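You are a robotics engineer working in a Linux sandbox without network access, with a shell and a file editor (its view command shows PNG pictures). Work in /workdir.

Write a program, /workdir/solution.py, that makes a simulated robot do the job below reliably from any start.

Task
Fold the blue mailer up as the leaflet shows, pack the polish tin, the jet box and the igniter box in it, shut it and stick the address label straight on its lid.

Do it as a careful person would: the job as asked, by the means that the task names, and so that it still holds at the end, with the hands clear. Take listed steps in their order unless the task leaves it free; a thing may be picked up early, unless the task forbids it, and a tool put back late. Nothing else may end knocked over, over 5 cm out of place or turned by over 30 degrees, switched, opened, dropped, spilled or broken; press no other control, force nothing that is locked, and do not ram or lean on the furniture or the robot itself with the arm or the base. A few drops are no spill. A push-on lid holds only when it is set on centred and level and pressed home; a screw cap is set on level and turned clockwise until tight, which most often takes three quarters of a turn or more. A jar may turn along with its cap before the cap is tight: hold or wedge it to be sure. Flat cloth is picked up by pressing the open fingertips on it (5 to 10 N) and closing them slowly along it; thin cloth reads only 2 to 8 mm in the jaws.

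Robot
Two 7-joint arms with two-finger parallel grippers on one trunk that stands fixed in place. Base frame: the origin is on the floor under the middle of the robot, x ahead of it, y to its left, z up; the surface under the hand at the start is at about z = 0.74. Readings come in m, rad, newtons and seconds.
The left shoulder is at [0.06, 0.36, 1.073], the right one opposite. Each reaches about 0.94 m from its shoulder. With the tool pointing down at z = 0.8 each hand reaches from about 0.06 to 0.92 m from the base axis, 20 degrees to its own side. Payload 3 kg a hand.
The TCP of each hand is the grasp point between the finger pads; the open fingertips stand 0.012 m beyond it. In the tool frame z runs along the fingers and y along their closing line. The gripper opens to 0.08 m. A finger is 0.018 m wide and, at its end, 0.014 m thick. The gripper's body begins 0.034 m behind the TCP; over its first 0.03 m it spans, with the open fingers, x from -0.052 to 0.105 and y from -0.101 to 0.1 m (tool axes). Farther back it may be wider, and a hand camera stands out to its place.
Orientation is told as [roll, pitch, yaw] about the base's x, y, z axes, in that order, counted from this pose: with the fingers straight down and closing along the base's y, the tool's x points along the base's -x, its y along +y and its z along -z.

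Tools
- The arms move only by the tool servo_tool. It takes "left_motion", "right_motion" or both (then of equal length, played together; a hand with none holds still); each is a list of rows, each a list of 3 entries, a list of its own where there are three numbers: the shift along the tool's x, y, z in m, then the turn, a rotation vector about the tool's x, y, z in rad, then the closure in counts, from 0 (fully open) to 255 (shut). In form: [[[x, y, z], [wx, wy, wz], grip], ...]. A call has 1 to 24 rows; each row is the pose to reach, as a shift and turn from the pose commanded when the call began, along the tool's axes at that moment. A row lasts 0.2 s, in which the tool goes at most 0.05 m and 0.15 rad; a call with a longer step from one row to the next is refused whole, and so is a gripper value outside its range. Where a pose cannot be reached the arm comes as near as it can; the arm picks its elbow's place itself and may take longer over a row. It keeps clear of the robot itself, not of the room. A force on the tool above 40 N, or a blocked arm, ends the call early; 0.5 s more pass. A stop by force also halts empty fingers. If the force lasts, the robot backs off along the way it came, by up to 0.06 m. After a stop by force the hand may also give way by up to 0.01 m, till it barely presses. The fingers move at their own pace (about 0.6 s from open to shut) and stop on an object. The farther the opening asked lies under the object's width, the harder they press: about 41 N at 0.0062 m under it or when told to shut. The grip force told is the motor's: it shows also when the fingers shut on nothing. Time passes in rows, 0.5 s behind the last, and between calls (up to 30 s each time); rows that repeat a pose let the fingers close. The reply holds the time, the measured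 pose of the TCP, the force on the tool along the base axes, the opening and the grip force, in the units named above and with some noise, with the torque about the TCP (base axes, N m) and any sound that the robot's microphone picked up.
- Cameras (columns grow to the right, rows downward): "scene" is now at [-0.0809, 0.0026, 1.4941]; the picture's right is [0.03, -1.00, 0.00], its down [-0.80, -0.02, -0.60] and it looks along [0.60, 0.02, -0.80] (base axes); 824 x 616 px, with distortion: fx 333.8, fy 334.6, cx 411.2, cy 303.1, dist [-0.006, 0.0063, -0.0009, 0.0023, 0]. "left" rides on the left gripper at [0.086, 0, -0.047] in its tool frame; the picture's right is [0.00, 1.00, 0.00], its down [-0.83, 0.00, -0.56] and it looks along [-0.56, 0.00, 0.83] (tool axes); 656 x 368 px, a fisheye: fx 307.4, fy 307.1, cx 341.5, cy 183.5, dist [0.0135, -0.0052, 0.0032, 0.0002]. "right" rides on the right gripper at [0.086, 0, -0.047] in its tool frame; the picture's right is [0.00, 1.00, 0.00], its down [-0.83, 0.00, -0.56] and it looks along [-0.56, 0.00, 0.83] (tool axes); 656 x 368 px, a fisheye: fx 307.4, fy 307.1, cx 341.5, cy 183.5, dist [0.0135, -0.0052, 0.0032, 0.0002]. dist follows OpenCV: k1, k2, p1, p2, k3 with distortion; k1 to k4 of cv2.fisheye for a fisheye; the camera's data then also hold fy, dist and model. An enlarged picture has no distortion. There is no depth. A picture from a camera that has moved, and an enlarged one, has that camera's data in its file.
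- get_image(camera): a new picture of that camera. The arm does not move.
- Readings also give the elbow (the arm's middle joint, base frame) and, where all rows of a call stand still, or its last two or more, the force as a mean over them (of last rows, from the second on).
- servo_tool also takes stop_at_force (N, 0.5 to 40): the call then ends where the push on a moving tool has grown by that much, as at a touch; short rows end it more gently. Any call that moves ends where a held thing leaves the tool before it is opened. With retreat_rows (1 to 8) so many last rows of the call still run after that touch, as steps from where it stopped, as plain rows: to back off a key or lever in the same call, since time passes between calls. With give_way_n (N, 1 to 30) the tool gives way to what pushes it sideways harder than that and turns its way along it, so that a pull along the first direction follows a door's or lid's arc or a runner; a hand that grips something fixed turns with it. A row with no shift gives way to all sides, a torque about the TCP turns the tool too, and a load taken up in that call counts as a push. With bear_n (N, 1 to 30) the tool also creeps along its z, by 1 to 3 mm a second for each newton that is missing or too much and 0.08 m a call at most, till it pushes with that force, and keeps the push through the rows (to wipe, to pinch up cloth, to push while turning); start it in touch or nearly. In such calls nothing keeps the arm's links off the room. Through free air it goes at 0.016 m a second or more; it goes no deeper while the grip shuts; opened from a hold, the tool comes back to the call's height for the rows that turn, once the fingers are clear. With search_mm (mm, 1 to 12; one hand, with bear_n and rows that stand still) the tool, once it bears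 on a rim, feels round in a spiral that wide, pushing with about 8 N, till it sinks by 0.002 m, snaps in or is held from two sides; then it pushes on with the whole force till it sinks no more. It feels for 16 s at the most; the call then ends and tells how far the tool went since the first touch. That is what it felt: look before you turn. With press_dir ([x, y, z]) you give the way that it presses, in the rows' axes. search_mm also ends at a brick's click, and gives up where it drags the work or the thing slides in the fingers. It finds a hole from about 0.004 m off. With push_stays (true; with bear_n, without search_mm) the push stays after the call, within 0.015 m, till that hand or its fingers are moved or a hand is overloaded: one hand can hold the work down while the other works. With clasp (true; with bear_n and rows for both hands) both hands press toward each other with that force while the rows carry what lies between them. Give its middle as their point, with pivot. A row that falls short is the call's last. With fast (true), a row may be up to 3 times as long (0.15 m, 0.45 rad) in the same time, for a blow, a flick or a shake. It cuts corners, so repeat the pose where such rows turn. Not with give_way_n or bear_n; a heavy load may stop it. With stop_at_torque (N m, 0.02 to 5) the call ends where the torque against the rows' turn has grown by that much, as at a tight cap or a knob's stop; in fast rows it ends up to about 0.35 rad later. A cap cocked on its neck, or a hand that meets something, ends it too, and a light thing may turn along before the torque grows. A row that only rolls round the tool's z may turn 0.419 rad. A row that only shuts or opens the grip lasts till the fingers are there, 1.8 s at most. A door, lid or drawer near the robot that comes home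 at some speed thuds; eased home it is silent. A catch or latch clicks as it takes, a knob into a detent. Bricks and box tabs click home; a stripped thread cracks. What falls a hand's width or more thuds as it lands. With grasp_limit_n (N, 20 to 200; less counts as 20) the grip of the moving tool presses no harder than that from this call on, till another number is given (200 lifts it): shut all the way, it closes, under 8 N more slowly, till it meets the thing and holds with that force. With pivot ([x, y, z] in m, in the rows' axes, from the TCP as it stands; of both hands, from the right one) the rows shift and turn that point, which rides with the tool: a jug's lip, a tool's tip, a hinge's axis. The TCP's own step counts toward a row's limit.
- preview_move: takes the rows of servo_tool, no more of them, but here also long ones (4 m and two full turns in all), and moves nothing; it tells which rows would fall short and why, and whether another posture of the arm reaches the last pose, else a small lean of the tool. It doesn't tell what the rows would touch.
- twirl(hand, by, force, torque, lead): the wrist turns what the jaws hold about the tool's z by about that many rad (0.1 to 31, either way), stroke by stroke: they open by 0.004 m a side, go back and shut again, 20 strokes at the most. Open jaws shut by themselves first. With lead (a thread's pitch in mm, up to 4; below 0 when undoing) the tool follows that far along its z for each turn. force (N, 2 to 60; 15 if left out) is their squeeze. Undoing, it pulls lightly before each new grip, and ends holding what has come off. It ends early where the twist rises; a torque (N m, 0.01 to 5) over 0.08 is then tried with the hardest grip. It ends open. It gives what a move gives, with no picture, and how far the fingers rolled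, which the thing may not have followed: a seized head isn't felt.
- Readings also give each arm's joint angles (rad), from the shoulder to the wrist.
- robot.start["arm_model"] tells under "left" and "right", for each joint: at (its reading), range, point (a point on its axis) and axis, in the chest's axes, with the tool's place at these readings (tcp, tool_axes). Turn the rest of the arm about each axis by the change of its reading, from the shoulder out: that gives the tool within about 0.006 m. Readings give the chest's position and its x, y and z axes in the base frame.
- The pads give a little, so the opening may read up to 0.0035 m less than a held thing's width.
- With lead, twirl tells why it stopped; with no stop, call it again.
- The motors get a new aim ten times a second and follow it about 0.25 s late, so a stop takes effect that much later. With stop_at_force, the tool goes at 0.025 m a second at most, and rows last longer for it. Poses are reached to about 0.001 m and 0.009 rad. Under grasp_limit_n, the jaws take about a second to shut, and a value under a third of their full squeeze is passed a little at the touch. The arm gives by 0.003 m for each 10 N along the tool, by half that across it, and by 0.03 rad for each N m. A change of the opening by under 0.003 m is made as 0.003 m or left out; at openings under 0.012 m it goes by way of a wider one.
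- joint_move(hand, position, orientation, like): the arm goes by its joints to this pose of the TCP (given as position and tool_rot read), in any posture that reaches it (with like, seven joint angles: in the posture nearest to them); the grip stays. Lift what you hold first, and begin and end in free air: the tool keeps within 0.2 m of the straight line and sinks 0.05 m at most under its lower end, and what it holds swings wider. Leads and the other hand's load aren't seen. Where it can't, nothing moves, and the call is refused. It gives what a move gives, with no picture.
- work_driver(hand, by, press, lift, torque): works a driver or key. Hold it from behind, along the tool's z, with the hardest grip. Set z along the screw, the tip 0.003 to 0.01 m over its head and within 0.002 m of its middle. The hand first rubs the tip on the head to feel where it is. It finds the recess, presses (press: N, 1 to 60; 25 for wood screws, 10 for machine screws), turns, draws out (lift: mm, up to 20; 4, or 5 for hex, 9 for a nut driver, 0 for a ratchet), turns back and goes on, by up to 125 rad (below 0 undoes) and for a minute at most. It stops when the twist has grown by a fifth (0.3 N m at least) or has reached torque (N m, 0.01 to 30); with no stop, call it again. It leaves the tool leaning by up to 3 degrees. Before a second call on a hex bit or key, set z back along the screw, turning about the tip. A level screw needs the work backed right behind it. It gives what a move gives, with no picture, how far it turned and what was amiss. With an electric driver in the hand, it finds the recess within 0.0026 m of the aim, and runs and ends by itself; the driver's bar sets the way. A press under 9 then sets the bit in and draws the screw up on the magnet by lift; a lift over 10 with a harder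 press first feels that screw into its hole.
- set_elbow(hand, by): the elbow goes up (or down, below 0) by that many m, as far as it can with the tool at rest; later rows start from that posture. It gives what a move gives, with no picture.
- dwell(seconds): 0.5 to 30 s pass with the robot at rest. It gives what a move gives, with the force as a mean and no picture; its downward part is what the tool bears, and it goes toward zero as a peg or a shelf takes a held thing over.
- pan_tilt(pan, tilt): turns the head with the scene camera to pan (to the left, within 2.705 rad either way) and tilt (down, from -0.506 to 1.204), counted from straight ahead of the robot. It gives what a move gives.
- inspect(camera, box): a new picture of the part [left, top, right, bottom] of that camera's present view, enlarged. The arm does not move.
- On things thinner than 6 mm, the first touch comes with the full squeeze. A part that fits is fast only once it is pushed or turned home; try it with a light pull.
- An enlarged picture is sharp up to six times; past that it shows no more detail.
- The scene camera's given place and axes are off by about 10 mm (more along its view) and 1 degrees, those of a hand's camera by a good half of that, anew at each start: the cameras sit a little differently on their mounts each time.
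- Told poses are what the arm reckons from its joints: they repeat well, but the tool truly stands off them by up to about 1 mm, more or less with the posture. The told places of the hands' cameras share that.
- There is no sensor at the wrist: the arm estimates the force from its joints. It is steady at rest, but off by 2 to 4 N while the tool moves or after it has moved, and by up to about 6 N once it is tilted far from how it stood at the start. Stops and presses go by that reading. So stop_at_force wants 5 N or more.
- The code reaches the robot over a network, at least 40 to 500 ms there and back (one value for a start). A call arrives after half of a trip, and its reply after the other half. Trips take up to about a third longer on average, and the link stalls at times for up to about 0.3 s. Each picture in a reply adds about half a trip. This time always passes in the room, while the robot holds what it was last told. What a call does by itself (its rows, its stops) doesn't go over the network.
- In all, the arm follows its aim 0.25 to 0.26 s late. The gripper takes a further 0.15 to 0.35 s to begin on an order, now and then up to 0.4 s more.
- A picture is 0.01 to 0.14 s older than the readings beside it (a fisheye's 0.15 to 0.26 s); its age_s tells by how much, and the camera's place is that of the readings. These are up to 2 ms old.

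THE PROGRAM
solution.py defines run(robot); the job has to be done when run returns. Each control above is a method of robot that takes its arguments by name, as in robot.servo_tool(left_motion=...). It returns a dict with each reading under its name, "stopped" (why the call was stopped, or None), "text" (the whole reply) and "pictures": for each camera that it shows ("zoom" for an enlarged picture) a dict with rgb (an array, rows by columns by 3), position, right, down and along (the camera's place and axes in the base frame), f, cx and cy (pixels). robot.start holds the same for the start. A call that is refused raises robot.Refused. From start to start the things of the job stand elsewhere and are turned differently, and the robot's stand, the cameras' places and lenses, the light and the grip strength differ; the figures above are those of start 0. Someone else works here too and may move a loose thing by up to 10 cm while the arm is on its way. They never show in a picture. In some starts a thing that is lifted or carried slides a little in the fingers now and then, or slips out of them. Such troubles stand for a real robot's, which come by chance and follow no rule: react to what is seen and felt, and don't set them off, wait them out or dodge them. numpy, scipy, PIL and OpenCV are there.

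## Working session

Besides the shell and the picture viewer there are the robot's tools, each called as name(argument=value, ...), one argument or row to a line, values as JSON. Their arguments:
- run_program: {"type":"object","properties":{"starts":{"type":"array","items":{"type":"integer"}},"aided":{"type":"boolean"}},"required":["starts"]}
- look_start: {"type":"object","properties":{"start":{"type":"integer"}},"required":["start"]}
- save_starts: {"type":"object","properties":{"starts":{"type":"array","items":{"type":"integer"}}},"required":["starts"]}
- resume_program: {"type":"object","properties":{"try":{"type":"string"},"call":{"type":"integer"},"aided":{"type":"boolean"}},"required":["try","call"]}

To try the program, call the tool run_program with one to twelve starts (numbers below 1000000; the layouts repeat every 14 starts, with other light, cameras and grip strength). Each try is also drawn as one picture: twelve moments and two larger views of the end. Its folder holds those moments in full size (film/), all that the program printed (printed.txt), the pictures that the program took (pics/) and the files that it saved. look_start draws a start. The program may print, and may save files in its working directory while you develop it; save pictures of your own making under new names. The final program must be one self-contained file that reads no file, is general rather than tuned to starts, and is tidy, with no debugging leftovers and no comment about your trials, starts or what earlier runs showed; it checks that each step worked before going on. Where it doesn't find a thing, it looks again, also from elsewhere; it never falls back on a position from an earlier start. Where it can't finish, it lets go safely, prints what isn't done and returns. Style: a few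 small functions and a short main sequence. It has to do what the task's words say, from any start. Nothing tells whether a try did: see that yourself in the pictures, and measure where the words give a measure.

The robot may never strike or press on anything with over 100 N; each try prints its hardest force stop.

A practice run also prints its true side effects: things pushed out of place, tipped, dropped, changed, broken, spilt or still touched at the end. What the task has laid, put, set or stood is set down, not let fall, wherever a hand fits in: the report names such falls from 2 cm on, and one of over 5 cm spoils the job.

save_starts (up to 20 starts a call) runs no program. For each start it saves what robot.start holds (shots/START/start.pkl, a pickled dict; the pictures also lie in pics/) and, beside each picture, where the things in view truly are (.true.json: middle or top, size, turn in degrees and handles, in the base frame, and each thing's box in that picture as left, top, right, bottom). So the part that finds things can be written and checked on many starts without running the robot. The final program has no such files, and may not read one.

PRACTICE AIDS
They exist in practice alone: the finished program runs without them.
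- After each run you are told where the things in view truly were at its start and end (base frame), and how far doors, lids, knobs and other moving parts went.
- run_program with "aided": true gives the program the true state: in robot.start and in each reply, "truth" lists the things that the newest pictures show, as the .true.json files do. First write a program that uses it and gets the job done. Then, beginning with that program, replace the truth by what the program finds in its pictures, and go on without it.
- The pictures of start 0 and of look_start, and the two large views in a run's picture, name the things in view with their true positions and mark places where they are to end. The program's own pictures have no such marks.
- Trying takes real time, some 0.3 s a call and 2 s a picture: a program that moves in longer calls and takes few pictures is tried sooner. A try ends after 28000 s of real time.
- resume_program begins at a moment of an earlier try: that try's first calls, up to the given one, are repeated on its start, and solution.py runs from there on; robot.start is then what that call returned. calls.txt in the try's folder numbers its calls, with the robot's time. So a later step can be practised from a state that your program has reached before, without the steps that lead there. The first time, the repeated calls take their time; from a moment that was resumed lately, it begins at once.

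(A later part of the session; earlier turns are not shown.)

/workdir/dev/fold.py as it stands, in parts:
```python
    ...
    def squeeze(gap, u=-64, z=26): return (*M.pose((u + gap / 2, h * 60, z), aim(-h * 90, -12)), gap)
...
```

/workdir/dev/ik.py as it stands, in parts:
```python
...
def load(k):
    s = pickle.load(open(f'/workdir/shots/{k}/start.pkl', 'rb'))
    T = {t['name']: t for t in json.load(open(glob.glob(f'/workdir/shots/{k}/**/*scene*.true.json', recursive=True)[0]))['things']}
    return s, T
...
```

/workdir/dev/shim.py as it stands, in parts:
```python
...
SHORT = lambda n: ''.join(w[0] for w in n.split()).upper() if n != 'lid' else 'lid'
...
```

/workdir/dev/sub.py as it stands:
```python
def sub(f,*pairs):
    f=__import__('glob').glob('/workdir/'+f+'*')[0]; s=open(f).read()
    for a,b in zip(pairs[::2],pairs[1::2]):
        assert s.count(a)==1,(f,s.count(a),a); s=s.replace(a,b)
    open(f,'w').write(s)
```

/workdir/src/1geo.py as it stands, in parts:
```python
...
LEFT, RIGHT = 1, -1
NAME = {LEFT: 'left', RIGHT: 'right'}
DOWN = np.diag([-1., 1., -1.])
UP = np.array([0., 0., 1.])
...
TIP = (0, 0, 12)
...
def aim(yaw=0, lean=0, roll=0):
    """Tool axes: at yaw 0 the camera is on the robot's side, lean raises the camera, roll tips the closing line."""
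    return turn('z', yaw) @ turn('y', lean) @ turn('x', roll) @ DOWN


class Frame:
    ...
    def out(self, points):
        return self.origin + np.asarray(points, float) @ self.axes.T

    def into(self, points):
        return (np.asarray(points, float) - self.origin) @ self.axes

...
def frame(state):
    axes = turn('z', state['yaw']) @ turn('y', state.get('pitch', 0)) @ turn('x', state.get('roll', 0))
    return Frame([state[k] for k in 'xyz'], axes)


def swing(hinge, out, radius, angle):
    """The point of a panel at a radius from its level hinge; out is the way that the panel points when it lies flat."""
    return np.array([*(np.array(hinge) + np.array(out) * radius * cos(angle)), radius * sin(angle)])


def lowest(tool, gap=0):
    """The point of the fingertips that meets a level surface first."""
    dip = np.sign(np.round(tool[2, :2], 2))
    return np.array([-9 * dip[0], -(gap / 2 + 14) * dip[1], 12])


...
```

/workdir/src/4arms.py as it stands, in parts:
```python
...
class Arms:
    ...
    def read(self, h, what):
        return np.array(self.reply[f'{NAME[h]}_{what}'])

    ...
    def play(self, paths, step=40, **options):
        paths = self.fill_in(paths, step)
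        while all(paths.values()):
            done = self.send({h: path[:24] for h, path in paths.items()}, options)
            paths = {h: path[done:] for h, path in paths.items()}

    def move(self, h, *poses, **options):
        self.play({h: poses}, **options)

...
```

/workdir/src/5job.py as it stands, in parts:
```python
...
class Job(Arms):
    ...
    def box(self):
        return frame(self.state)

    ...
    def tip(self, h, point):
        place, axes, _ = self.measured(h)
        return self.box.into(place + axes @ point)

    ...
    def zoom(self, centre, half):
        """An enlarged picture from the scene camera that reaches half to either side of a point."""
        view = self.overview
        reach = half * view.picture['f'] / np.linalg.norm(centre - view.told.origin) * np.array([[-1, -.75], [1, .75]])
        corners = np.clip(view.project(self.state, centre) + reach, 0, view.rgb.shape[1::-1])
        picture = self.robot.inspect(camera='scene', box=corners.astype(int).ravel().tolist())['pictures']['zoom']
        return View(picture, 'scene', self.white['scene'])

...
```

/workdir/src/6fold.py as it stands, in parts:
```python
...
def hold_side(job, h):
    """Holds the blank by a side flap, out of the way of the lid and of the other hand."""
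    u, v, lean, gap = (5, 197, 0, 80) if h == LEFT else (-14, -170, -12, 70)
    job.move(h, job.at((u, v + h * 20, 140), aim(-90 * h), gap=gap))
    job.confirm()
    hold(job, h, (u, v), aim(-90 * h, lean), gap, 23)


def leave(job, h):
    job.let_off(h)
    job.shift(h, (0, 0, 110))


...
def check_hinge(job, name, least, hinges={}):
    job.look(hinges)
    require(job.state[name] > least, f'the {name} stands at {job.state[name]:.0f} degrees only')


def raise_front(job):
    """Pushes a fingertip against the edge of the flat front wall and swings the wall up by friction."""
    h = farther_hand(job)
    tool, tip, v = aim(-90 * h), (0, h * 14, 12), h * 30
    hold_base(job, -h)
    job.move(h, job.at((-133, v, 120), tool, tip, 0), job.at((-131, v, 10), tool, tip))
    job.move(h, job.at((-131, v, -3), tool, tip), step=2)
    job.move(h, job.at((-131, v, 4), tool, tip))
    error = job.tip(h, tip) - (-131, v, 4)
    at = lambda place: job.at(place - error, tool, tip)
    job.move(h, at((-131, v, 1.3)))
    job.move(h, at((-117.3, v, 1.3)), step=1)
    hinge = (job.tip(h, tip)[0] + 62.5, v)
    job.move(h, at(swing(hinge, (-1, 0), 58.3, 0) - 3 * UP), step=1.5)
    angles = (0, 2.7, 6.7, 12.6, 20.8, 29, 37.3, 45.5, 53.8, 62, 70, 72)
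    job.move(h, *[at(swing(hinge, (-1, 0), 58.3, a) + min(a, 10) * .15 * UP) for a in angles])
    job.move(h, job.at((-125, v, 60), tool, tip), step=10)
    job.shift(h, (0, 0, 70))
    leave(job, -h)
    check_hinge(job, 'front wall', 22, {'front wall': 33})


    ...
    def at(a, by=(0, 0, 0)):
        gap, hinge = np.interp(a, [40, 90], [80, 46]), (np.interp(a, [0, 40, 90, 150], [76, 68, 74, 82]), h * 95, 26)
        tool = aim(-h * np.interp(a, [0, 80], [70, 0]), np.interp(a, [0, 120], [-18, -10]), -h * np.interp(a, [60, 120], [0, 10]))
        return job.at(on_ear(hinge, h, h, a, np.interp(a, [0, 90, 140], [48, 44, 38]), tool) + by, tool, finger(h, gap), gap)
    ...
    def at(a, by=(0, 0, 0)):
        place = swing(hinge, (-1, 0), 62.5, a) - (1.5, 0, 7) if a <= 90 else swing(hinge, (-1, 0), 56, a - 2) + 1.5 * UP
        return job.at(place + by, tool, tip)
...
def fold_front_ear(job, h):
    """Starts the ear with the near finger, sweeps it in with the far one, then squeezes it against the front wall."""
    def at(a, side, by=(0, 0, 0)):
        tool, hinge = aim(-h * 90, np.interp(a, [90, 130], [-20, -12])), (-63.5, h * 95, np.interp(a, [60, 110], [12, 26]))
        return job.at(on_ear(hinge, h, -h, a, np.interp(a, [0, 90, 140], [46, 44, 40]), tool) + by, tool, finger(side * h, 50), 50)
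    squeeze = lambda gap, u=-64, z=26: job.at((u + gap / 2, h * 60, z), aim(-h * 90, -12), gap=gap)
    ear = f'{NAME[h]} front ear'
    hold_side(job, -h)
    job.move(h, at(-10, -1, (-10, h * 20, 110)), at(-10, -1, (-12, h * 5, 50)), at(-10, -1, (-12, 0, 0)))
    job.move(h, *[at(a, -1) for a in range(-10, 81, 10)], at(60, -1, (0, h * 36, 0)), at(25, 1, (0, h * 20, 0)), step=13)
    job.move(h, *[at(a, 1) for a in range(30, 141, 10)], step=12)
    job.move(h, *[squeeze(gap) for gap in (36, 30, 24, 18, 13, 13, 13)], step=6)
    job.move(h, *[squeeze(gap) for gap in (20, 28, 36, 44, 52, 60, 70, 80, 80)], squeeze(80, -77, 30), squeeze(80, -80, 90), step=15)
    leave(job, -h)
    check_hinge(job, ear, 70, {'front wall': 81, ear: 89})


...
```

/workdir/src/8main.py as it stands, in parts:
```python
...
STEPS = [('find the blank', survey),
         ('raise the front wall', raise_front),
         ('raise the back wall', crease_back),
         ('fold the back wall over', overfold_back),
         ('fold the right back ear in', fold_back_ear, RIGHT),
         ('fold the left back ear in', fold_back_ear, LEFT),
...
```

run_program(
  starts=[26],
  aided=true,
)

```text
start 26: the program ran to its end; ended at 304 s after 140 calls; force stops 1, the hardest at 40 N; side effects: kit box front is still touched; kit box right front ear is still touched; kit box left inner is still touched; picture: runs/085_start26/film.png
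truly, at the start (base frame, m): blue mailer middle [0.426, 0.08, 0.741], turned -90.0 degrees; polish tin middle [0.575, 0.406, 0.757], turned -86.0 degrees; blue mailer inside top [0.43, 0.08, 0.743], turned -90.0 degrees; jet box middle [0.391, 0.349, 0.757], turned 112.0 degrees; igniter box middle [0.495, 0.401, 0.757], turned -90.0 degrees; address label middle [0.494, -0.261, 0.815], turned -113.0 degrees; spares board middle [0.503, 0.401, 0.744], turned -86.0 degrees; blue mailer left inner wall middle [0.425, 0.279, 0.741], turned to 0.0 degrees (shut 90.0, open 0.0); blue mailer right back ear middle [0.518, -0.042, 0.741], turned to 0.0 degrees (shut 90.0, open 0.0); blue mailer right lid wing middle [0.612, -0.03, 0.741], turned to 0.0 degrees (shut 90.0, open 0.0); blue mailer left wall top middle [0.425, 0.245, 0.741], turned to 0.0 degrees (shut 90.0, open 0.0); blue mailer back wall middle [0.519, 0.08, 0.741], turned to -0.0 degrees (shut 90.0, open 0.0); blue mailer right outer wall middle [0.426, -0.05, 0.741], turned to 0.0 degrees (shut 90.0, open 0.0); blue mailer lid middle [0.61, 0.08, 0.741], turned to -0.0 degrees (shut 90.0, open 0.0); blue mailer right wall top middle [0.426, -0.085, 0.741], turned to 0.0 degrees (shut 90.0, open 0.0); blue mailer left back ear middle [0.517, 0.202, 0.741], turned to 0.0 degrees (shut 90.0, open 0.0)
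truly, at the end (base frame, m): blue mailer middle [0.485, 0.072, 0.742], turned -99.0 degrees; polish tin middle [0.575, 0.406, 0.757], turned -86.0 degrees; blue mailer inside top [0.489, 0.071, 0.743], turned -99.0 degrees; jet box middle [0.391, 0.349, 0.757], turned 112.0 degrees; igniter box middle [0.495, 0.401, 0.757], turned -90.0 degrees; address label middle [0.494, -0.261, 0.815], turned -113.0 degrees; blue mailer right front ear middle [0.424, 0.011, 0.772], turned to 156.3 degrees (shut 90.0, open 0.0); blue mailer left inner wall middle [0.517, 0.268, 0.741], turned to 0.3 degrees (shut 90.0, open 0.0); blue mailer left wall top middle [0.511, 0.234, 0.742], turned to -0.4 degrees (shut 90.0, open 0.0); blue mailer front wall middle [0.424, 0.081, 0.773], turned to 89.3 degrees (shut 90.0, open 0.0); blue mailer left outer wall middle [0.506, 0.2, 0.742], turned to 0.0 degrees (shut 90.0, open 0.0); blue mailer right outer wall middle [0.464, -0.057, 0.742], turned to 0.1 degrees (shut 90.0, open 0.0); blue mailer left front ear middle [0.466, 0.171, 0.772], turned to 90.2 degrees (shut 90.0, open 0.0); blue mailer right back ear middle [0.532, -0.03, 0.782], turned to 93.9 degrees (shut 90.0, open 0.0); blue mailer left back ear middle [0.562, 0.155, 0.782], turned to 91.1 degrees (shut 90.0, open 0.0); blue mailer right wall top middle [0.459, -0.091, 0.742], turned to -0.8 degrees (shut 90.0, open 0.0)
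truly, parts that move: blue mailer left inner wall turns from 90 (shut) to 0 (open) degrees: 0 at the start, 0 to 0.6 on the way, 0.3 at the end; blue mailer right back ear turns from 90 (shut) to 0 (open) degrees: 0 at the start, -0.5 to 172 on the way, 93.9 at the end; blue mailer right lid wing turns from 90 (shut) to 0 (open) degrees: 0 at the start, 0 to 0.1 on the way, 0.1 at the end; blue mailer left wall top turns from 90 (shut) to 0 (open) degrees: 0 at the start, -0.6 to 0 on the way, -0.4 at the end; blue mailer back wall turns from 90 (shut) to 0 (open) degrees: -0 at the start, -0 to 120.9 on the way, 45.8 at the end; blue mailer right outer wall turns from 90 (shut) to 0 (open) degrees: 0 at the start, 0 to 0.3 on the way, 0.1 at the end; blue mailer lid turns from 90 (shut) to 0 (open) degrees: -0 at the start, -0.1 to 8.5 on the way, -0 at the end; blue mailer right wall top turns from 90 (shut) to 0 (open) degrees: 0 at the start, -0.9 to 0 on the way, -0.8 at the end
== 0 find the blank, call 0, t 0
  survey (425 80 0.2) err -0.9 -0.4 z-0.2 y0.2 
== 1 raise the front wall, call 17, t 31
  look 35 (428 80 0.9) err -0.7 -0.2 z-0.2 y-0.1  | FW 33
== 2 raise the back wall, call 35, t 68
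  look 61 (479 71 -9.8) err -0.9 -0.6 z-0.2 y0.2  | BW 29 FW 51
== 3 fold the back wall over, call 61, t 124
  look 75 (479 71 -9.6) err -0.1 -0.6 z-0.2 y0.4  | BW 63
== 4 fold the right back ear in, call 75, t 156
  look 89 (479 71 -9.5) err -0.7 -0.7 z-0.2 y0.5  | BW 45 RBE 94
== 5 fold the left back ear in, call 89, t 187
  look 103 (479 72 -9.5) err -0.6 -0.3 z-0.2 y-0.5  | BW 46 LBE 92
== 6 fold the front wall over, call 103, t 218
  look 116 (481 72 -9.8) err -0.4 -0.4 z-0.2 y0.2  | FW 80 LFE -8 RFE -8
== 7 fold the left front ear in, call 116, t 246
  look 130 (481 72 -9.9) err 0.0 -0.3 z-0.2 y0.1  | FW 81 LFE 92
== 8 fold the right front ear in, call 130, t 280
  STOP 139 ['fold_front_ear:708'] stopped in row 6 (left hand): the force on the tool passed its limit at 40 N (the readings are from after the 
Trouble: stopped in row 6 (left hand): the force on the tool passed its limit at 40 N (the readings are from after the stop); the commanded pose is now the measured one
  at (481 72 -9.9) err -4.0 -0.3 z-0.2 y-0.9 RFE=-9/156 FW=81/89
Not done: fold the right front ear in, fold the left side wall, fold the right side wall, set the mailer clear of the other things, pack the polish tin, pack the jet box, pack the igniter box, fold the left wing in, shut the lid, stick the label on
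```

```bash
cd /workdir && cat > dev/c.py <<'E'
"""c.py RUN first last : calls in the mailer's frame"""
import sys; exec(open('/workdir/dev/v.py').read()); np.set_printoptions(precision=1, suppress=True, linewidth=200)
d = sorted(glob.glob('/workdir/runs/' + sys.argv[1] + '*'))[-1]; L = pickle.load(open(d + '/log.pkl', 'rb'))
for c in L['calls']:
    if (sys.argv[2].isdigit() and int(sys.argv[2]) <= c['n'] <= int(sys.argv[3]) or any(sys.argv[2] in w for w in c['where'])) and c['hands']:
        B = frame(c['box']); o = []
        for n in ('left', 'right'):
            R = Rotation.from_euler('xyz', c[n + '_tool_rot']).as_matrix() @ DOWN; F = np.array(c[n + '_force']) @ B.axes
            if n[0] in c['hands'] or np.linalg.norm(F) > 6: o.append('%s %s F%s o%.1f' % (n[0].upper() if n[0] in c['hands'] else n[0], B.into(np.array(c[n + '_position']) * 1000 + R @ TIP), F.round(), c[n + '_opening'] * 1000))
        print(c['n'], c['where'][0], *o, *c['more'][:1] if not c['stopped'] else ['STOP'])
E
python3 dev/c.py 085 18 32; python3 dev/c.py 085 117 139
```

```text
18 hold_base:545 L [ 54.5  99.6 119. ] F[ 2. -0.  1.] o80.0
20 hold:539 L [54.7 71.  15.5] F[ 1. -0.  1.] o80.0
21 hold:540 L [54.7 71.6  6.8] F[1. 0. 3.] o80.0
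22 press:397 L [54.8 71.5  6.5] F[-3.  1. 18.] o80.0
23 raise_front:577 l [54.8 71.5  6.5] F[-3.  1. 21.] o80.0 R [-144.7  -30.1    9.4] F[-1.  1. -0.] o0.0
24 raise_front:578 l [54.8 71.5  6.5] F[-2.  1. 20.] o80.0 R [-144.4  -30.2    0.5] F[-2. -2. 11.] o0.0
25 raise_front:579 l [54.8 71.6  6.5] F[-3.  1. 20.] o80.0 R [-145.   -30.4    3.4] F[-1.  1. -1.] o0.0
26 raise_front:582 l [54.8 71.6  6.5] F[-3.  1. 21.] o80.0 R [-144.3  -29.6    1.6] F[-1.  0. -1.] o0.0
27 raise_front:583 l [56.3 72.   6.4] F[-1.  0. 19.] o80.0 R [-134.1  -30.     1.5] F[-10.  -0.   0.] o0.0
28 raise_front:585 l [56.3 72.1  6.4] F[ 1. -0. 20.] o80.0 R [-133.9  -30.1    1. ] F[-15.  -4.  11.] o0.0
29 raise_front:587 l [56.9 72.2  6.5] F[ 2. -0. 20.] o80.0 R [-91.  -30.5  59.8] F[-8. -4.  8.] o0.0
30 raise_front:588 l [56.9 72.2  6.5] F[ 2. -0. 20.] o80.0 R [-138.4  -30.    60. ] F[-1. -0. -1.] o0.0
31 raise_front:589 l [56.9 72.2  6.5] F[ 2. -0. 19.] o80.0 R [-139.2  -30.4  129.7] F[-1. -1. -0.] o0.0
32 let_off:400 L [54.6 71.3 18.6] F[1. 0. 0.] o80.0
45 let_off:400 L [55.  72.7 19.2] F[ 3. -0. -1.] o80.0
117 hold_side:553 R [ -15.  -191.1  140.4] F[-1.  0. -0.] o70.5
119 hold:539 R [ -14.4 -160.7   14.4] F[-2.  0. -1.] o70.5
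120 hold:540 R [ -13.9 -161.4    5.8] F[-1.  0. -0.] o70.5
121 press:397 R [ -13.8 -161.6    5. ] F[-1. -3. 23.] o70.3
122 fold_front_ear:705 L [-61.3 139.   11.7] F[ 2. -0. -0.] o50.0 r [ -13.9 -161.5    5. ] F[-2. -3. 23.] o70.5
123 fold_front_ear:706 L [-86.5 161.8  11.8] F[ 1. -1. -1.] o50.0 r [ -13.9 -161.5    5. ] F[-1. -3. 22.] o70.5
124 fold_front_ear:707 L [-60.6  72.9  25.9] F[2. 1. 0.] o50.0 r [ -13.9 -161.4    5. ] F[-1. -3. 22.] o70.5
125 fold_front_ear:708 L [-57.7  60.2  26.2] F[ 1.  0. -0.] o12.0 r [ -13.8 -161.4    5. ] F[-1. -3. 22.] o70.5
126 fold_front_ear:709 L [-40.5  60.4  90. ] F[ 1.  1. -1.] o79.5 r [ -13.7 -161.3    4.9] F[-2. -3. 22.] o70.5
127 let_off:400 R [ -14.1 -161.7   16.2] F[ 0. -1. -1.] o70.5
128 leave:560 R [ -14.6 -161.4  127.1] F[-2.  1. -1.] o70.5
129 park:405 L [-84.3 309.2 307.4] F[ 2. -1. -1.] o79.5 R [  47.6 -461.1  307.7] F[-0.  1. -1.] o70.5
131 hold_side:553 L [  5.  217.  139.7] F[ 1. -1.  0.] o79.5
133 hold:539 L [  5.8 197.4  12.3] F[ 1.  0. -1.] o79.5
134 hold:540 L [  5.6 197.6   3.6] F[ 1. -0.  1.] o79.8
135 press:397 L [  5.7 197.6   3.3] F[-4.  1. 22.] o79.8
136 fold_front_ear:705 l [  5.7 197.6   3.3] F[-4.  1. 22.] o79.8 R [ -62.4 -138.3   13.3] F[-4.  0. -0.] o50.5
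137 fold_front_ear:706 l [  5.8 197.6   3.3] F[-5.  1. 23.] o79.8 R [ -87.3 -160.9   13.4] F[-1.  0.  1.] o50.5
138 fold_front_ear:707 l [  5.9 197.6   3.3] F[-3.  0. 22.] o79.8 R [-60.3 -72.5  27.6] F[ 0. -2. -0.] o50.5
139 fold_front_ear:708 R [-47.4 -59.7  27.5] F[-3.  0. -1.] o22.5 STOP
```

```bash
cd /workdir && python3 - <<'E'
exec(open('dev/sub.py').read())
sub('src/6',"""    job.move(h, job.at((-131, v, -3), tool, tip), step=2)
""","","""    at = lambda place: job.at(place - error, tool, tip)
    job.move(h, at((-131, v, 1.3)))
""","""    at = lambda place: job.at(place - error, tool, tip)
    job.move(h, at((-131, v, -3)), step=2)
    error[2] -= job.tip(h, tip)[2] - .3
    job.move(h, at((-131, v, 4)), at((-131, v, 4)), at((-131, v, 1.3)))
""","squeeze = lambda gap, u=-64, z=26:","squeeze = lambda gap, u=-66, z=26:",
"[squeeze(gap) for gap in (36, 30, 24, 18, 13, 13, 13)]","[squeeze(gap, -69) for gap in (40, 34, 28, 22, 17, 13)], *[squeeze(13)] * 3")
E
./build assist resume=085:8
```

```text
resume 085_start26 call 130
```

resume_program(
  try="085_start26",
  call=130,
  aided=true,
)

```text
start 26: the program ran to its end; ended at 404 s after 55 calls; force stops 0; side effects: none; picture: runs/086_start26/film.png
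truly, at the start (base frame, m): blue mailer middle [0.426, 0.08, 0.741], turned -90.0 degrees; polish tin middle [0.575, 0.406, 0.757], turned -86.0 degrees; blue mailer inside top [0.43, 0.08, 0.743], turned -90.0 degrees; jet box middle [0.391, 0.349, 0.757], turned 112.0 degrees; igniter box middle [0.495, 0.401, 0.757], turned -90.0 degrees; address label middle [0.494, -0.261, 0.815], turned -113.0 degrees; spares board middle [0.503, 0.401, 0.744], turned -86.0 degrees; blue mailer left inner wall middle [0.425, 0.279, 0.741], turned to 0.0 degrees (shut 90.0, open 0.0); blue mailer right back ear middle [0.518, -0.042, 0.741], turned to 0.0 degrees (shut 90.0, open 0.0); blue mailer right lid wing middle [0.612, -0.03, 0.741], turned to 0.0 degrees (shut 90.0, open 0.0); blue mailer left wall top middle [0.425, 0.245, 0.741], turned to 0.0 degrees (shut 90.0, open 0.0); blue mailer back wall middle [0.519, 0.08, 0.741], turned to -0.0 degrees (shut 90.0, open 0.0); blue mailer right outer wall middle [0.426, -0.05, 0.741], turned to 0.0 degrees (shut 90.0, open 0.0); blue mailer lid middle [0.61, 0.08, 0.741], turned to -0.0 degrees (shut 90.0, open 0.0); blue mailer right wall top middle [0.426, -0.085, 0.741], turned to 0.0 degrees (shut 90.0, open 0.0); blue mailer left back ear middle [0.517, 0.202, 0.741], turned to 0.0 degrees (shut 90.0, open 0.0)
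truly, at the end (base frame, m): blue mailer middle [0.478, 0.069, 0.741], turned -102.0 degrees; polish tin middle [0.575, 0.406, 0.757], turned -86.0 degrees; blue mailer inside top [0.482, 0.068, 0.743], turned -102.0 degrees; jet box middle [0.391, 0.349, 0.757], turned 112.0 degrees; igniter box middle [0.495, 0.401, 0.757], turned -90.0 degrees; address label middle [0.494, -0.261, 0.815], turned -113.0 degrees; label feeder middle [0.527, -0.275, 0.777], turned -113.0 degrees; spares board middle [0.503, 0.401, 0.744], turned -86.0 degrees; blue mailer left wall top middle [0.506, 0.203, 0.794], turned to 38.0 degrees (shut 90.0, open 0.0); blue mailer left inner wall middle [0.5, 0.176, 0.81], turned to 66.3 degrees (shut 90.0, open 0.0); blue mailer left lid wing middle [0.615, 0.153, 0.853], turned to 0.3 degrees (shut 90.0, open 0.0); blue mailer left front ear middle [0.459, 0.17, 0.776], turned to 89.3 degrees (shut 90.0, open 0.0); blue mailer left outer wall middle [0.502, 0.184, 0.766], turned to 51.5 degrees (shut 90.0, open 0.0); blue mailer left back ear middle [0.547, 0.152, 0.781], turned to 89.8 degrees (shut 90.0, open 0.0); blue mailer right lid wing middle [0.57, -0.063, 0.853], turned to 0.1 degrees (shut 90.0, open 0.0); blue mailer right inner wall middle [0.438, -0.126, 0.742], turned to 0.7 degrees (shut 90.0, open 0.0)
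truly, parts that move: blue mailer left inner wall turns from 90 (shut) to 0 (open) degrees: 0 at the start, 0 to 112.7 on the way, 66.3 at the end; blue mailer right back ear turns from 90 (shut) to 0 (open) degrees: 0 at the start, -0.5 to 172 on the way, 93.2 at the end; blue mailer right lid wing turns from 90 (shut) to 0 (open) degrees: 0 at the start, 0 to 0.1 on the way, 0.1 at the end; blue mailer left wall top turns from 90 (shut) to 0 (open) degrees: 0 at the start, -0.6 to 70.7 on the way, 38 at the end; blue mailer back wall turns from 90 (shut) to 0 (open) degrees: -0 at the start, -0 to 120.9 on the way, 82 at the end; blue mailer right outer wall turns from 90 (shut) to 0 (open) degrees: 0 at the start, 0 to 0.3 on the way, 0.2 at the end; blue mailer lid turns from 90 (shut) to 0 (open) degrees: -0 at the start, -1.8 to 8.5 on the way, 1 at the end; blue mailer right wall top turns from 90 (shut) to 0 (open) degrees: 0 at the start, -0.9 to 0 on the way, -0.3 at the end
== 8 fold the right front ear in, call 130, t 280
  look 144 (481 72 -9.8) err -0.7 0.6 z-0.2 y0.2  | FW 81 RFE 90
== 9 fold the left side wall, call 144, t 314
  look 184 (479 68 -11.9) err 0.9 -0.9 z-0.2 y0.1 LWT=90/38 LIW=90/66 LW=101/52 | LW 101 BW 94
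Trouble: the left wall stands at 52 degrees only
  at (479 68 -11.9) err 0.9 -0.9 z-0.2 y0.1 LWT=90/38 LIW=90/66
  force 32 at 177 roll_wall:780
Not done: fold the left side wall, fold the right side wall, set the mailer clear of the other things, pack the polish tin, pack the jet box, pack the igniter box, fold the left wing in, shut the lid, stick the label on
```

```bash
cd /workdir && python3 dev/c.py 086 136 184; ls runs/086_start26/film
```

```text
136 fold_front_ear:706 l [  4.5 196.8   3.2] F[-4.  2. 22.] o79.5 R [ -61.5 -138.8   11.8] F[-4.  1. -1.] o50.5
137 fold_front_ear:707 l [  4.5 196.8   3.2] F[-3.  1. 22.] o79.5 R [ -87.  -161.3   11.1] F[-2.  0.  0.] o50.5
138 fold_front_ear:708 l [  4.6 196.8   3.2] F[-4.  1. 22.] o79.5 R [-60.  -72.8  25.7] F[-1. -3.  0.] o50.5
139 fold_front_ear:709 l [  4.8 196.8   3.2] F[-4.  1. 22.] o79.5 R [-59.4 -60.4  25.8] F[-2. -1.  1.] o13.2
140 fold_front_ear:710 l [  4.8 196.8   3.2] F[-2.  2. 25.] o79.5 R [-40.2 -61.2  89. ] F[-0. -0. -1.] o80.0
141 let_off:400 L [  4.1 196.6  14.3] F[ 0. -1. -1.] o79.5
142 leave:560 L [  4.3 196.4 124.5] F[ 1. -1. -0.] o79.5
143 park:405 L [-85.3 308.4 308.2] F[ 1. -2. -2.] o79.5 R [  49.2 -460.   307.1] F[-1. -0.  0.] o80.0
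145 hold_side:553 L [  5.9 216.4 141.3] F[ 1. -2. -1.] o79.5
147 hold:539 L [  4.9 196.2  12.6] F[ 1. -0.  0.] o79.5
148 hold:540 L [  4.9 197.1   3.7] F[ 1. -1.  1.] o79.5
149 press:397 L [  4.9 197.1   3.4] F[-5.  1. 23.] o79.5
150 push_lid:646 l [  5.  197.1   3.4] F[-5.  1. 23.] o79.5 R [212.7 -48.9 120. ] F[-0.  0.  1.] o80.0
151 push_lid:647 l [  5.1 197.    3.4] F[-5.  1. 23.] o79.5 R [ 38.6 -49.1 218.1] F[-1. -1. -1.] o80.0
152 raise_lid:729 l [  5.1 197.    3.4] F[-5.  1. 23.] o79.5 R [ 61.6 -48.5 206. ] F[-1. -1. -1.] o2.5
153 clamp_flap:721 l [  5.1 197.    3.4] F[-5.  1. 23.] o79.5 R [ 61.6 -48.5 206. ] F[-1. -1. -1.] o2.5
154 clamp_flap:722 l [  5.2 197.    3.4] F[-4.  1. 23.] o79.5 R [ 62.3 -48.3 206. ] F[-2. -2.  7.] o2.5
155 let_off:400 L [  5.  197.   14.5] F[ 0. -0. -2.] o79.5 r [ 62.9 -48.1 206.1] F[-2. -1.  8.] o2.5
156 leave:560 L [  4.7 196.8 125.1] F[ 2. -1. -1.] o79.5 r [ 62.8 -48.  206.1] F[-2. -0.  9.] o2.7
157 lift_side:756 R [ 63.2 -94.9 212.2] F[-3.  1.  6.] o2.7
158 lift_side:757 L [-25.3 234.2  45.2] F[ 1. -0.  0.] o0.0 r [ 63.2 -94.8 212.2] F[-1.  1.  6.] o2.7
159 lift_side:758 L [-24.7 209.4 111.2] F[ 1.  1. -0.] o0.0 r [ 63.3 -95.2 212.2] F[-4. -1.  7.] o2.5
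160 lift_side:760 L [-25.  191.8  88.2] F[ 3. -1. -1.] o0.0 R [ 63.2 -48.8 206.2] F[-3. -3. 10.] o2.7
161 lift_side:761 L [-24.6 108.4 118.1] F[1. 0. 0.] o0.0 r [ 62.9 -48.8 206.2] F[-2. -0.  8.] o2.7
162 roll_wall:773 L [-25.1  85.6  27.8] F[1. 0. 2.] o30.0 r [ 62.9 -48.  206. ] F[-1.  0.  8.] o2.5
163 roll_wall:776 L [-25.2  92.8  24. ] F[ 1. -1.  0.] o14.3 r [ 62.9 -48.1 206. ] F[-1. -0.  8.] o2.5
164 roll_wall:777 L [-24.7  92.6  22.3] F[ 2. -2. 12.] o14.5 r [ 62.2 -48.  206.1] F[-2. -1.  7.] o2.5
165 roll_wall:778 L [-24.5  96.8  22.4] F[-0. -7. 12.] o9.0 r [ 61.9 -46.9 206. ] F[-2.  3.  7.] o2.7
166 roll_wall:779 L [-24.2  95.7  21.8] F[-3.  8. 20.] o13.0 r [ 61.9 -47.  206. ] F[-3.  2.  8.] o2.7
167 roll_wall:780 L [-24.   95.5  21.8] F[-4.  6. 30.] o13.0 r [ 61.8 -47.  206. ] F[-2.  2.  7.] o2.7
168 roll_wall:776 L [-25.5  93.8  23.9] F[0. 1. 0.] o11.5 r [ 62.4 -48.  205.9] F[-3.  1.  9.] o2.7
169 roll_wall:777 L [-24.4  93.6  22.6] F[-1.  1.  8.] o12.3 r [ 62.3 -48.  205.9] F[-3.  1.  8.] o2.5
170 roll_wall:778 L [-24.3  96.2  22.6] F[ -0. -10.   5.] o9.0 r [ 61.9 -47.1 205.9] F[-2.  2.  8.] o2.5
171 roll_wall:779 L [-24.2  94.7  22.1] F[-3.  5. 20.] o13.8 r [ 61.7 -47.1 205.9] F[-2.  2.  7.] o2.7
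172 roll_wall:780 L [-24.1  94.5  22.1] F[-6.  7. 29.] o13.5 r [ 61.6 -47.2 205.9] F[-2.  2.  7.] o2.7
173 roll_wall:776 L [-25.   93.   24.2] F[ 0. -0. -0.] o12.5 r [ 62.5 -48.1 205.8] F[-2. -0.  9.] o2.7
174 roll_wall:777 L [-24.5  92.9  22.1] F[-5.  2. 19.] o12.7 r [ 62.1 -48.  205.8] F[-2.  0.  8.] o2.7
175 roll_wall:778 L [-24.2  96.1  22.3] F[-2. -8. 15.] o9.0 r [ 61.8 -47.1 205.9] F[-1.  2.  8.] o2.5
176 roll_wall:779 L [-24.3  95.1  22.2] F[-2.  5. 19.] o13.0 r [ 61.7 -47.2 205.9] F[-2.  2.  8.] o2.5
177 roll_wall:780 L [-24.2  94.8  22.1] F[-5.  9. 30.] o13.0 r [ 61.6 -47.3 205.8] F[-1.  1.  7.] o2.5
178 roll_wall:783 L [-45.2 199.3 150.4] F[-0. -0. -1.] o40.0 r [ 62.4 -48.6 205.8] F[-2. -1.  8.] o2.7
179 park:405 L [-84.9 308.3 309.2] F[ 2. -2. -0.] o40.0 r [ 62.4 -48.6 205.8] F[-2. -1.  8.] o2.7
180 drop_flap:743 R [ 62.8 -48.5 206.7] F[-2. -0. -1.] o2.5
181 drop_flap:744 R [ 62.8 -48.4 206.8] F[-2.  0. -1.] o50.3
182 drop_flap:745 R [  20.4 -259.8  269.9] F[-1. -0. -0.] o50.3
183 park:405 L [-84.7 308.1 308.9] F[ 2. -1. -2.] o40.0 R [  48.4 -460.   308.2] F[-0.  1. -1.] o50.3
00_0s.png
01_27s.png
02_48s.png
03_73s.png
04_92s.png
05_121s.png
06_146s.png
07_187s.png
08_221s.png
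09_280s.png
10_332s.png
11_404s.png
```

```bash
cd /workdir && python3 dev/c.py 085 overfold_front; cat >> dev/shim.py <<'E'
def probe(job, tag, *spots):
    T = {}
    for at in spots: job.zoom(job.box.out(at), 125); T.update(job.robot.truth)
    m = T.get('blue mailer'); B = job.box
    print('   ', tag, m and '%s y%.0f' % (B.into(np.array(m['centre']) * 1000).round(), m['yaw'] + 90 - job.state['yaw']) or '', *['%s=%.1f' % (SHORT(n), t['now']) for n, t in sorted(T.items()) if abs(t.get('now', 0)) > 1.5],
          *['%s%s z%.1f' % (NAME[h][0], (job.read(h, 'force') @ B.axes).round(), job.tip(h, TIP)[2]) for h in NAME])
E
cat > dev/x1.py <<'E'
def overfold_front(job, h=LEFT):
    tool, tip, hinge = aim(0, 6, -h * 4), (-9, -h * 14, 12), (-61.5, h * 70)
    def at(a, by=(0, 0, 0)):
        place = swing(hinge, (-1, 0), 62.5, a) - (1.5, 0, 7) if a <= 90 else swing(hinge, (-1, 0), 56, a - 2) + 1.5 * UP
        return job.at(place + by, tool, tip)
    hold_side(job, -h)
    job.move(h, *[job.at(place, tool, tip, 0) for place in ((-90, h * 110, 130), (-117, h * 70, 70), (-117, h * 70, 34))])
    job.move(h, *[at(a) for a in range(54, 139, 6)], step=12); S = (-30, -20, 20)
    probe(job, 'at138', S)
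    job.move(h, at(138, (2, 0, -10)), step=2); probe(job, '-10', S)
    leave(job, -h)
    Q = aim(90 * h, -22); pt = (9, -h * 14, 12); pt = (lowest(Q)[0], 14 * np.sign(Q[0, 1]) * -1, 12)
    other = lambda z, v=-78: job.at((-16, h * v, z), Q, pt, 0)
    job.move(-h, other(130, -110), other(60), other(40))
    job.move(-h, other(30), step=2); probe(job, 'both', S)
    for dz in (6, 11, 15):
        job.play({h: [at(138, (3, 0, -10 - dz))], -h: [other(30 - dz)]}, step=2); probe(job, f'both {dz}', S)
    job.play({h: [at(138)], -h: [other(50)]}, step=4)
    job.move(-h, other(130, -110))
    job.move(h, *[at(a) for a in range(138, 70, -9)], job.at((-85, h * 80, 110), tool, tip), step=12)
    check_hinge(job, 'front wall', 70, {'front wall': 81, 'left front ear': -9, 'right front ear': -9}); probe(job, 'rest', S)
STEPS[6] = (STEPS[6][0], overfold_front)
E
./build assist resume=085:6 upto=6 extra=dev/x1.py
```

```text
104 hold_side:553 R [ -13.9 -189.3  139.9] F[-2. -1. -0.] o70.5
106 hold:539 R [ -14.  -160.2   14.2] F[-1. -1.  0.] o70.5
107 hold:540 R [ -13.6 -160.8    5.5] F[-2. -0.  1.] o70.5
108 press:397 R [ -13.6 -160.2    4.6] F[-3. -3. 23.] o70.3
109 overfold_front:689 L [-126.2   74.9   33.9] F[ 1. -0.  0.] o0.0 r [ -13.7 -160.1    4.6] F[-3. -4. 23.] o70.3
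110 overfold_front:690 L [-30.9  74.6  40.9] F[-4.  2.  3.] o0.0 r [ -13.5 -159.9    4.6] F[-2. -2. 22.] o70.3
111 overfold_front:691 L [-26.1  73.   30.9] F[-7. -0. 28.] o0.0 r [ -13.5 -159.9    4.6] F[-1. -2. 22.] o70.3
112 overfold_front:692 L [-94.7  95.1 109.5] F[ 1. -0. -2.] o0.0 r [ -13.5 -159.8    4.6] F[-2. -3. 23.] o70.3
113 let_off:400 R [ -13.5 -160.5   15.7] F[-2. -1. -1.] o70.5
114 leave:560 R [ -14.3 -161.   126.4] F[-2. -0. -2.] o70.5
115 park:405 L [-81.9 310.3 307.4] F[ 1. -2. -0.] o0.0 R [  46.2 -460.4  308.5] F[-1.  0. -2.] o70.5
resume 085_start26 call 103
```

```bash
cd /workdir && cat dev/x1.py && wc -l src/*
```

```text
def overfold_front(job, h=LEFT):
    tool, tip, hinge = aim(0, 6, -h * 4), (-9, -h * 14, 12), (-61.5, h * 70)
    def at(a, by=(0, 0, 0)):
        place = swing(hinge, (-1, 0), 62.5, a) - (1.5, 0, 7) if a <= 90 else swing(hinge, (-1, 0), 56, a - 2) + 1.5 * UP
        return job.at(place + by, tool, tip)
    hold_side(job, -h)
    job.move(h, *[job.at(place, tool, tip, 0) for place in ((-90, h * 110, 130), (-117, h * 70, 70), (-117, h * 70, 34))])
    job.move(h, *[at(a) for a in range(54, 139, 6)], step=12); S = (-30, -20, 20)
    probe(job, 'at138', S)
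    job.move(h, at(138, (2, 0, -10)), step=2); probe(job, '-10', S)
    leave(job, -h)
    Q = aim(90 * h, -22); pt = (9, -h * 14, 12); pt = (lowest(Q)[0], 14 * np.sign(Q[0, 1]) * -1, 12)
    other = lambda z, v=-78: job.at((-16, h * v, z), Q, pt, 0)
    job.move(-h, other(130, -110), other(60), other(40))
    job.move(-h, other(30), step=2); probe(job, 'both', S)
    for dz in (6, 11, 15):
        job.play({h: [at(138, (3, 0, -10 - dz))], -h: [other(30 - dz)]}, step=2); probe(job, f'both {dz}', S)
    job.play({h: [at(138)], -h: [other(50)]}, step=4)
    job.move(-h, other(130, -110))
    job.move(h, *[at(a) for a in range(138, 70, -9)], job.at((-85, h * 80, 110), tool, tip), step=12)
    check_hinge(job, 'front wall', 70, {'front wall': 81, 'left front ear': -9, 'right front ear': -9}); probe(job, 'rest', S)
STEPS[6] = (STEPS[6][0], overfold_front)
  101 src/1geo.py
  157 src/2see.py
   57 src/3things.py
   90 src/4arms.py
  126 src/5job.py
  276 src/6fold.py
  220 src/7pack.py
   54 src/8main.py
 1081 total
```

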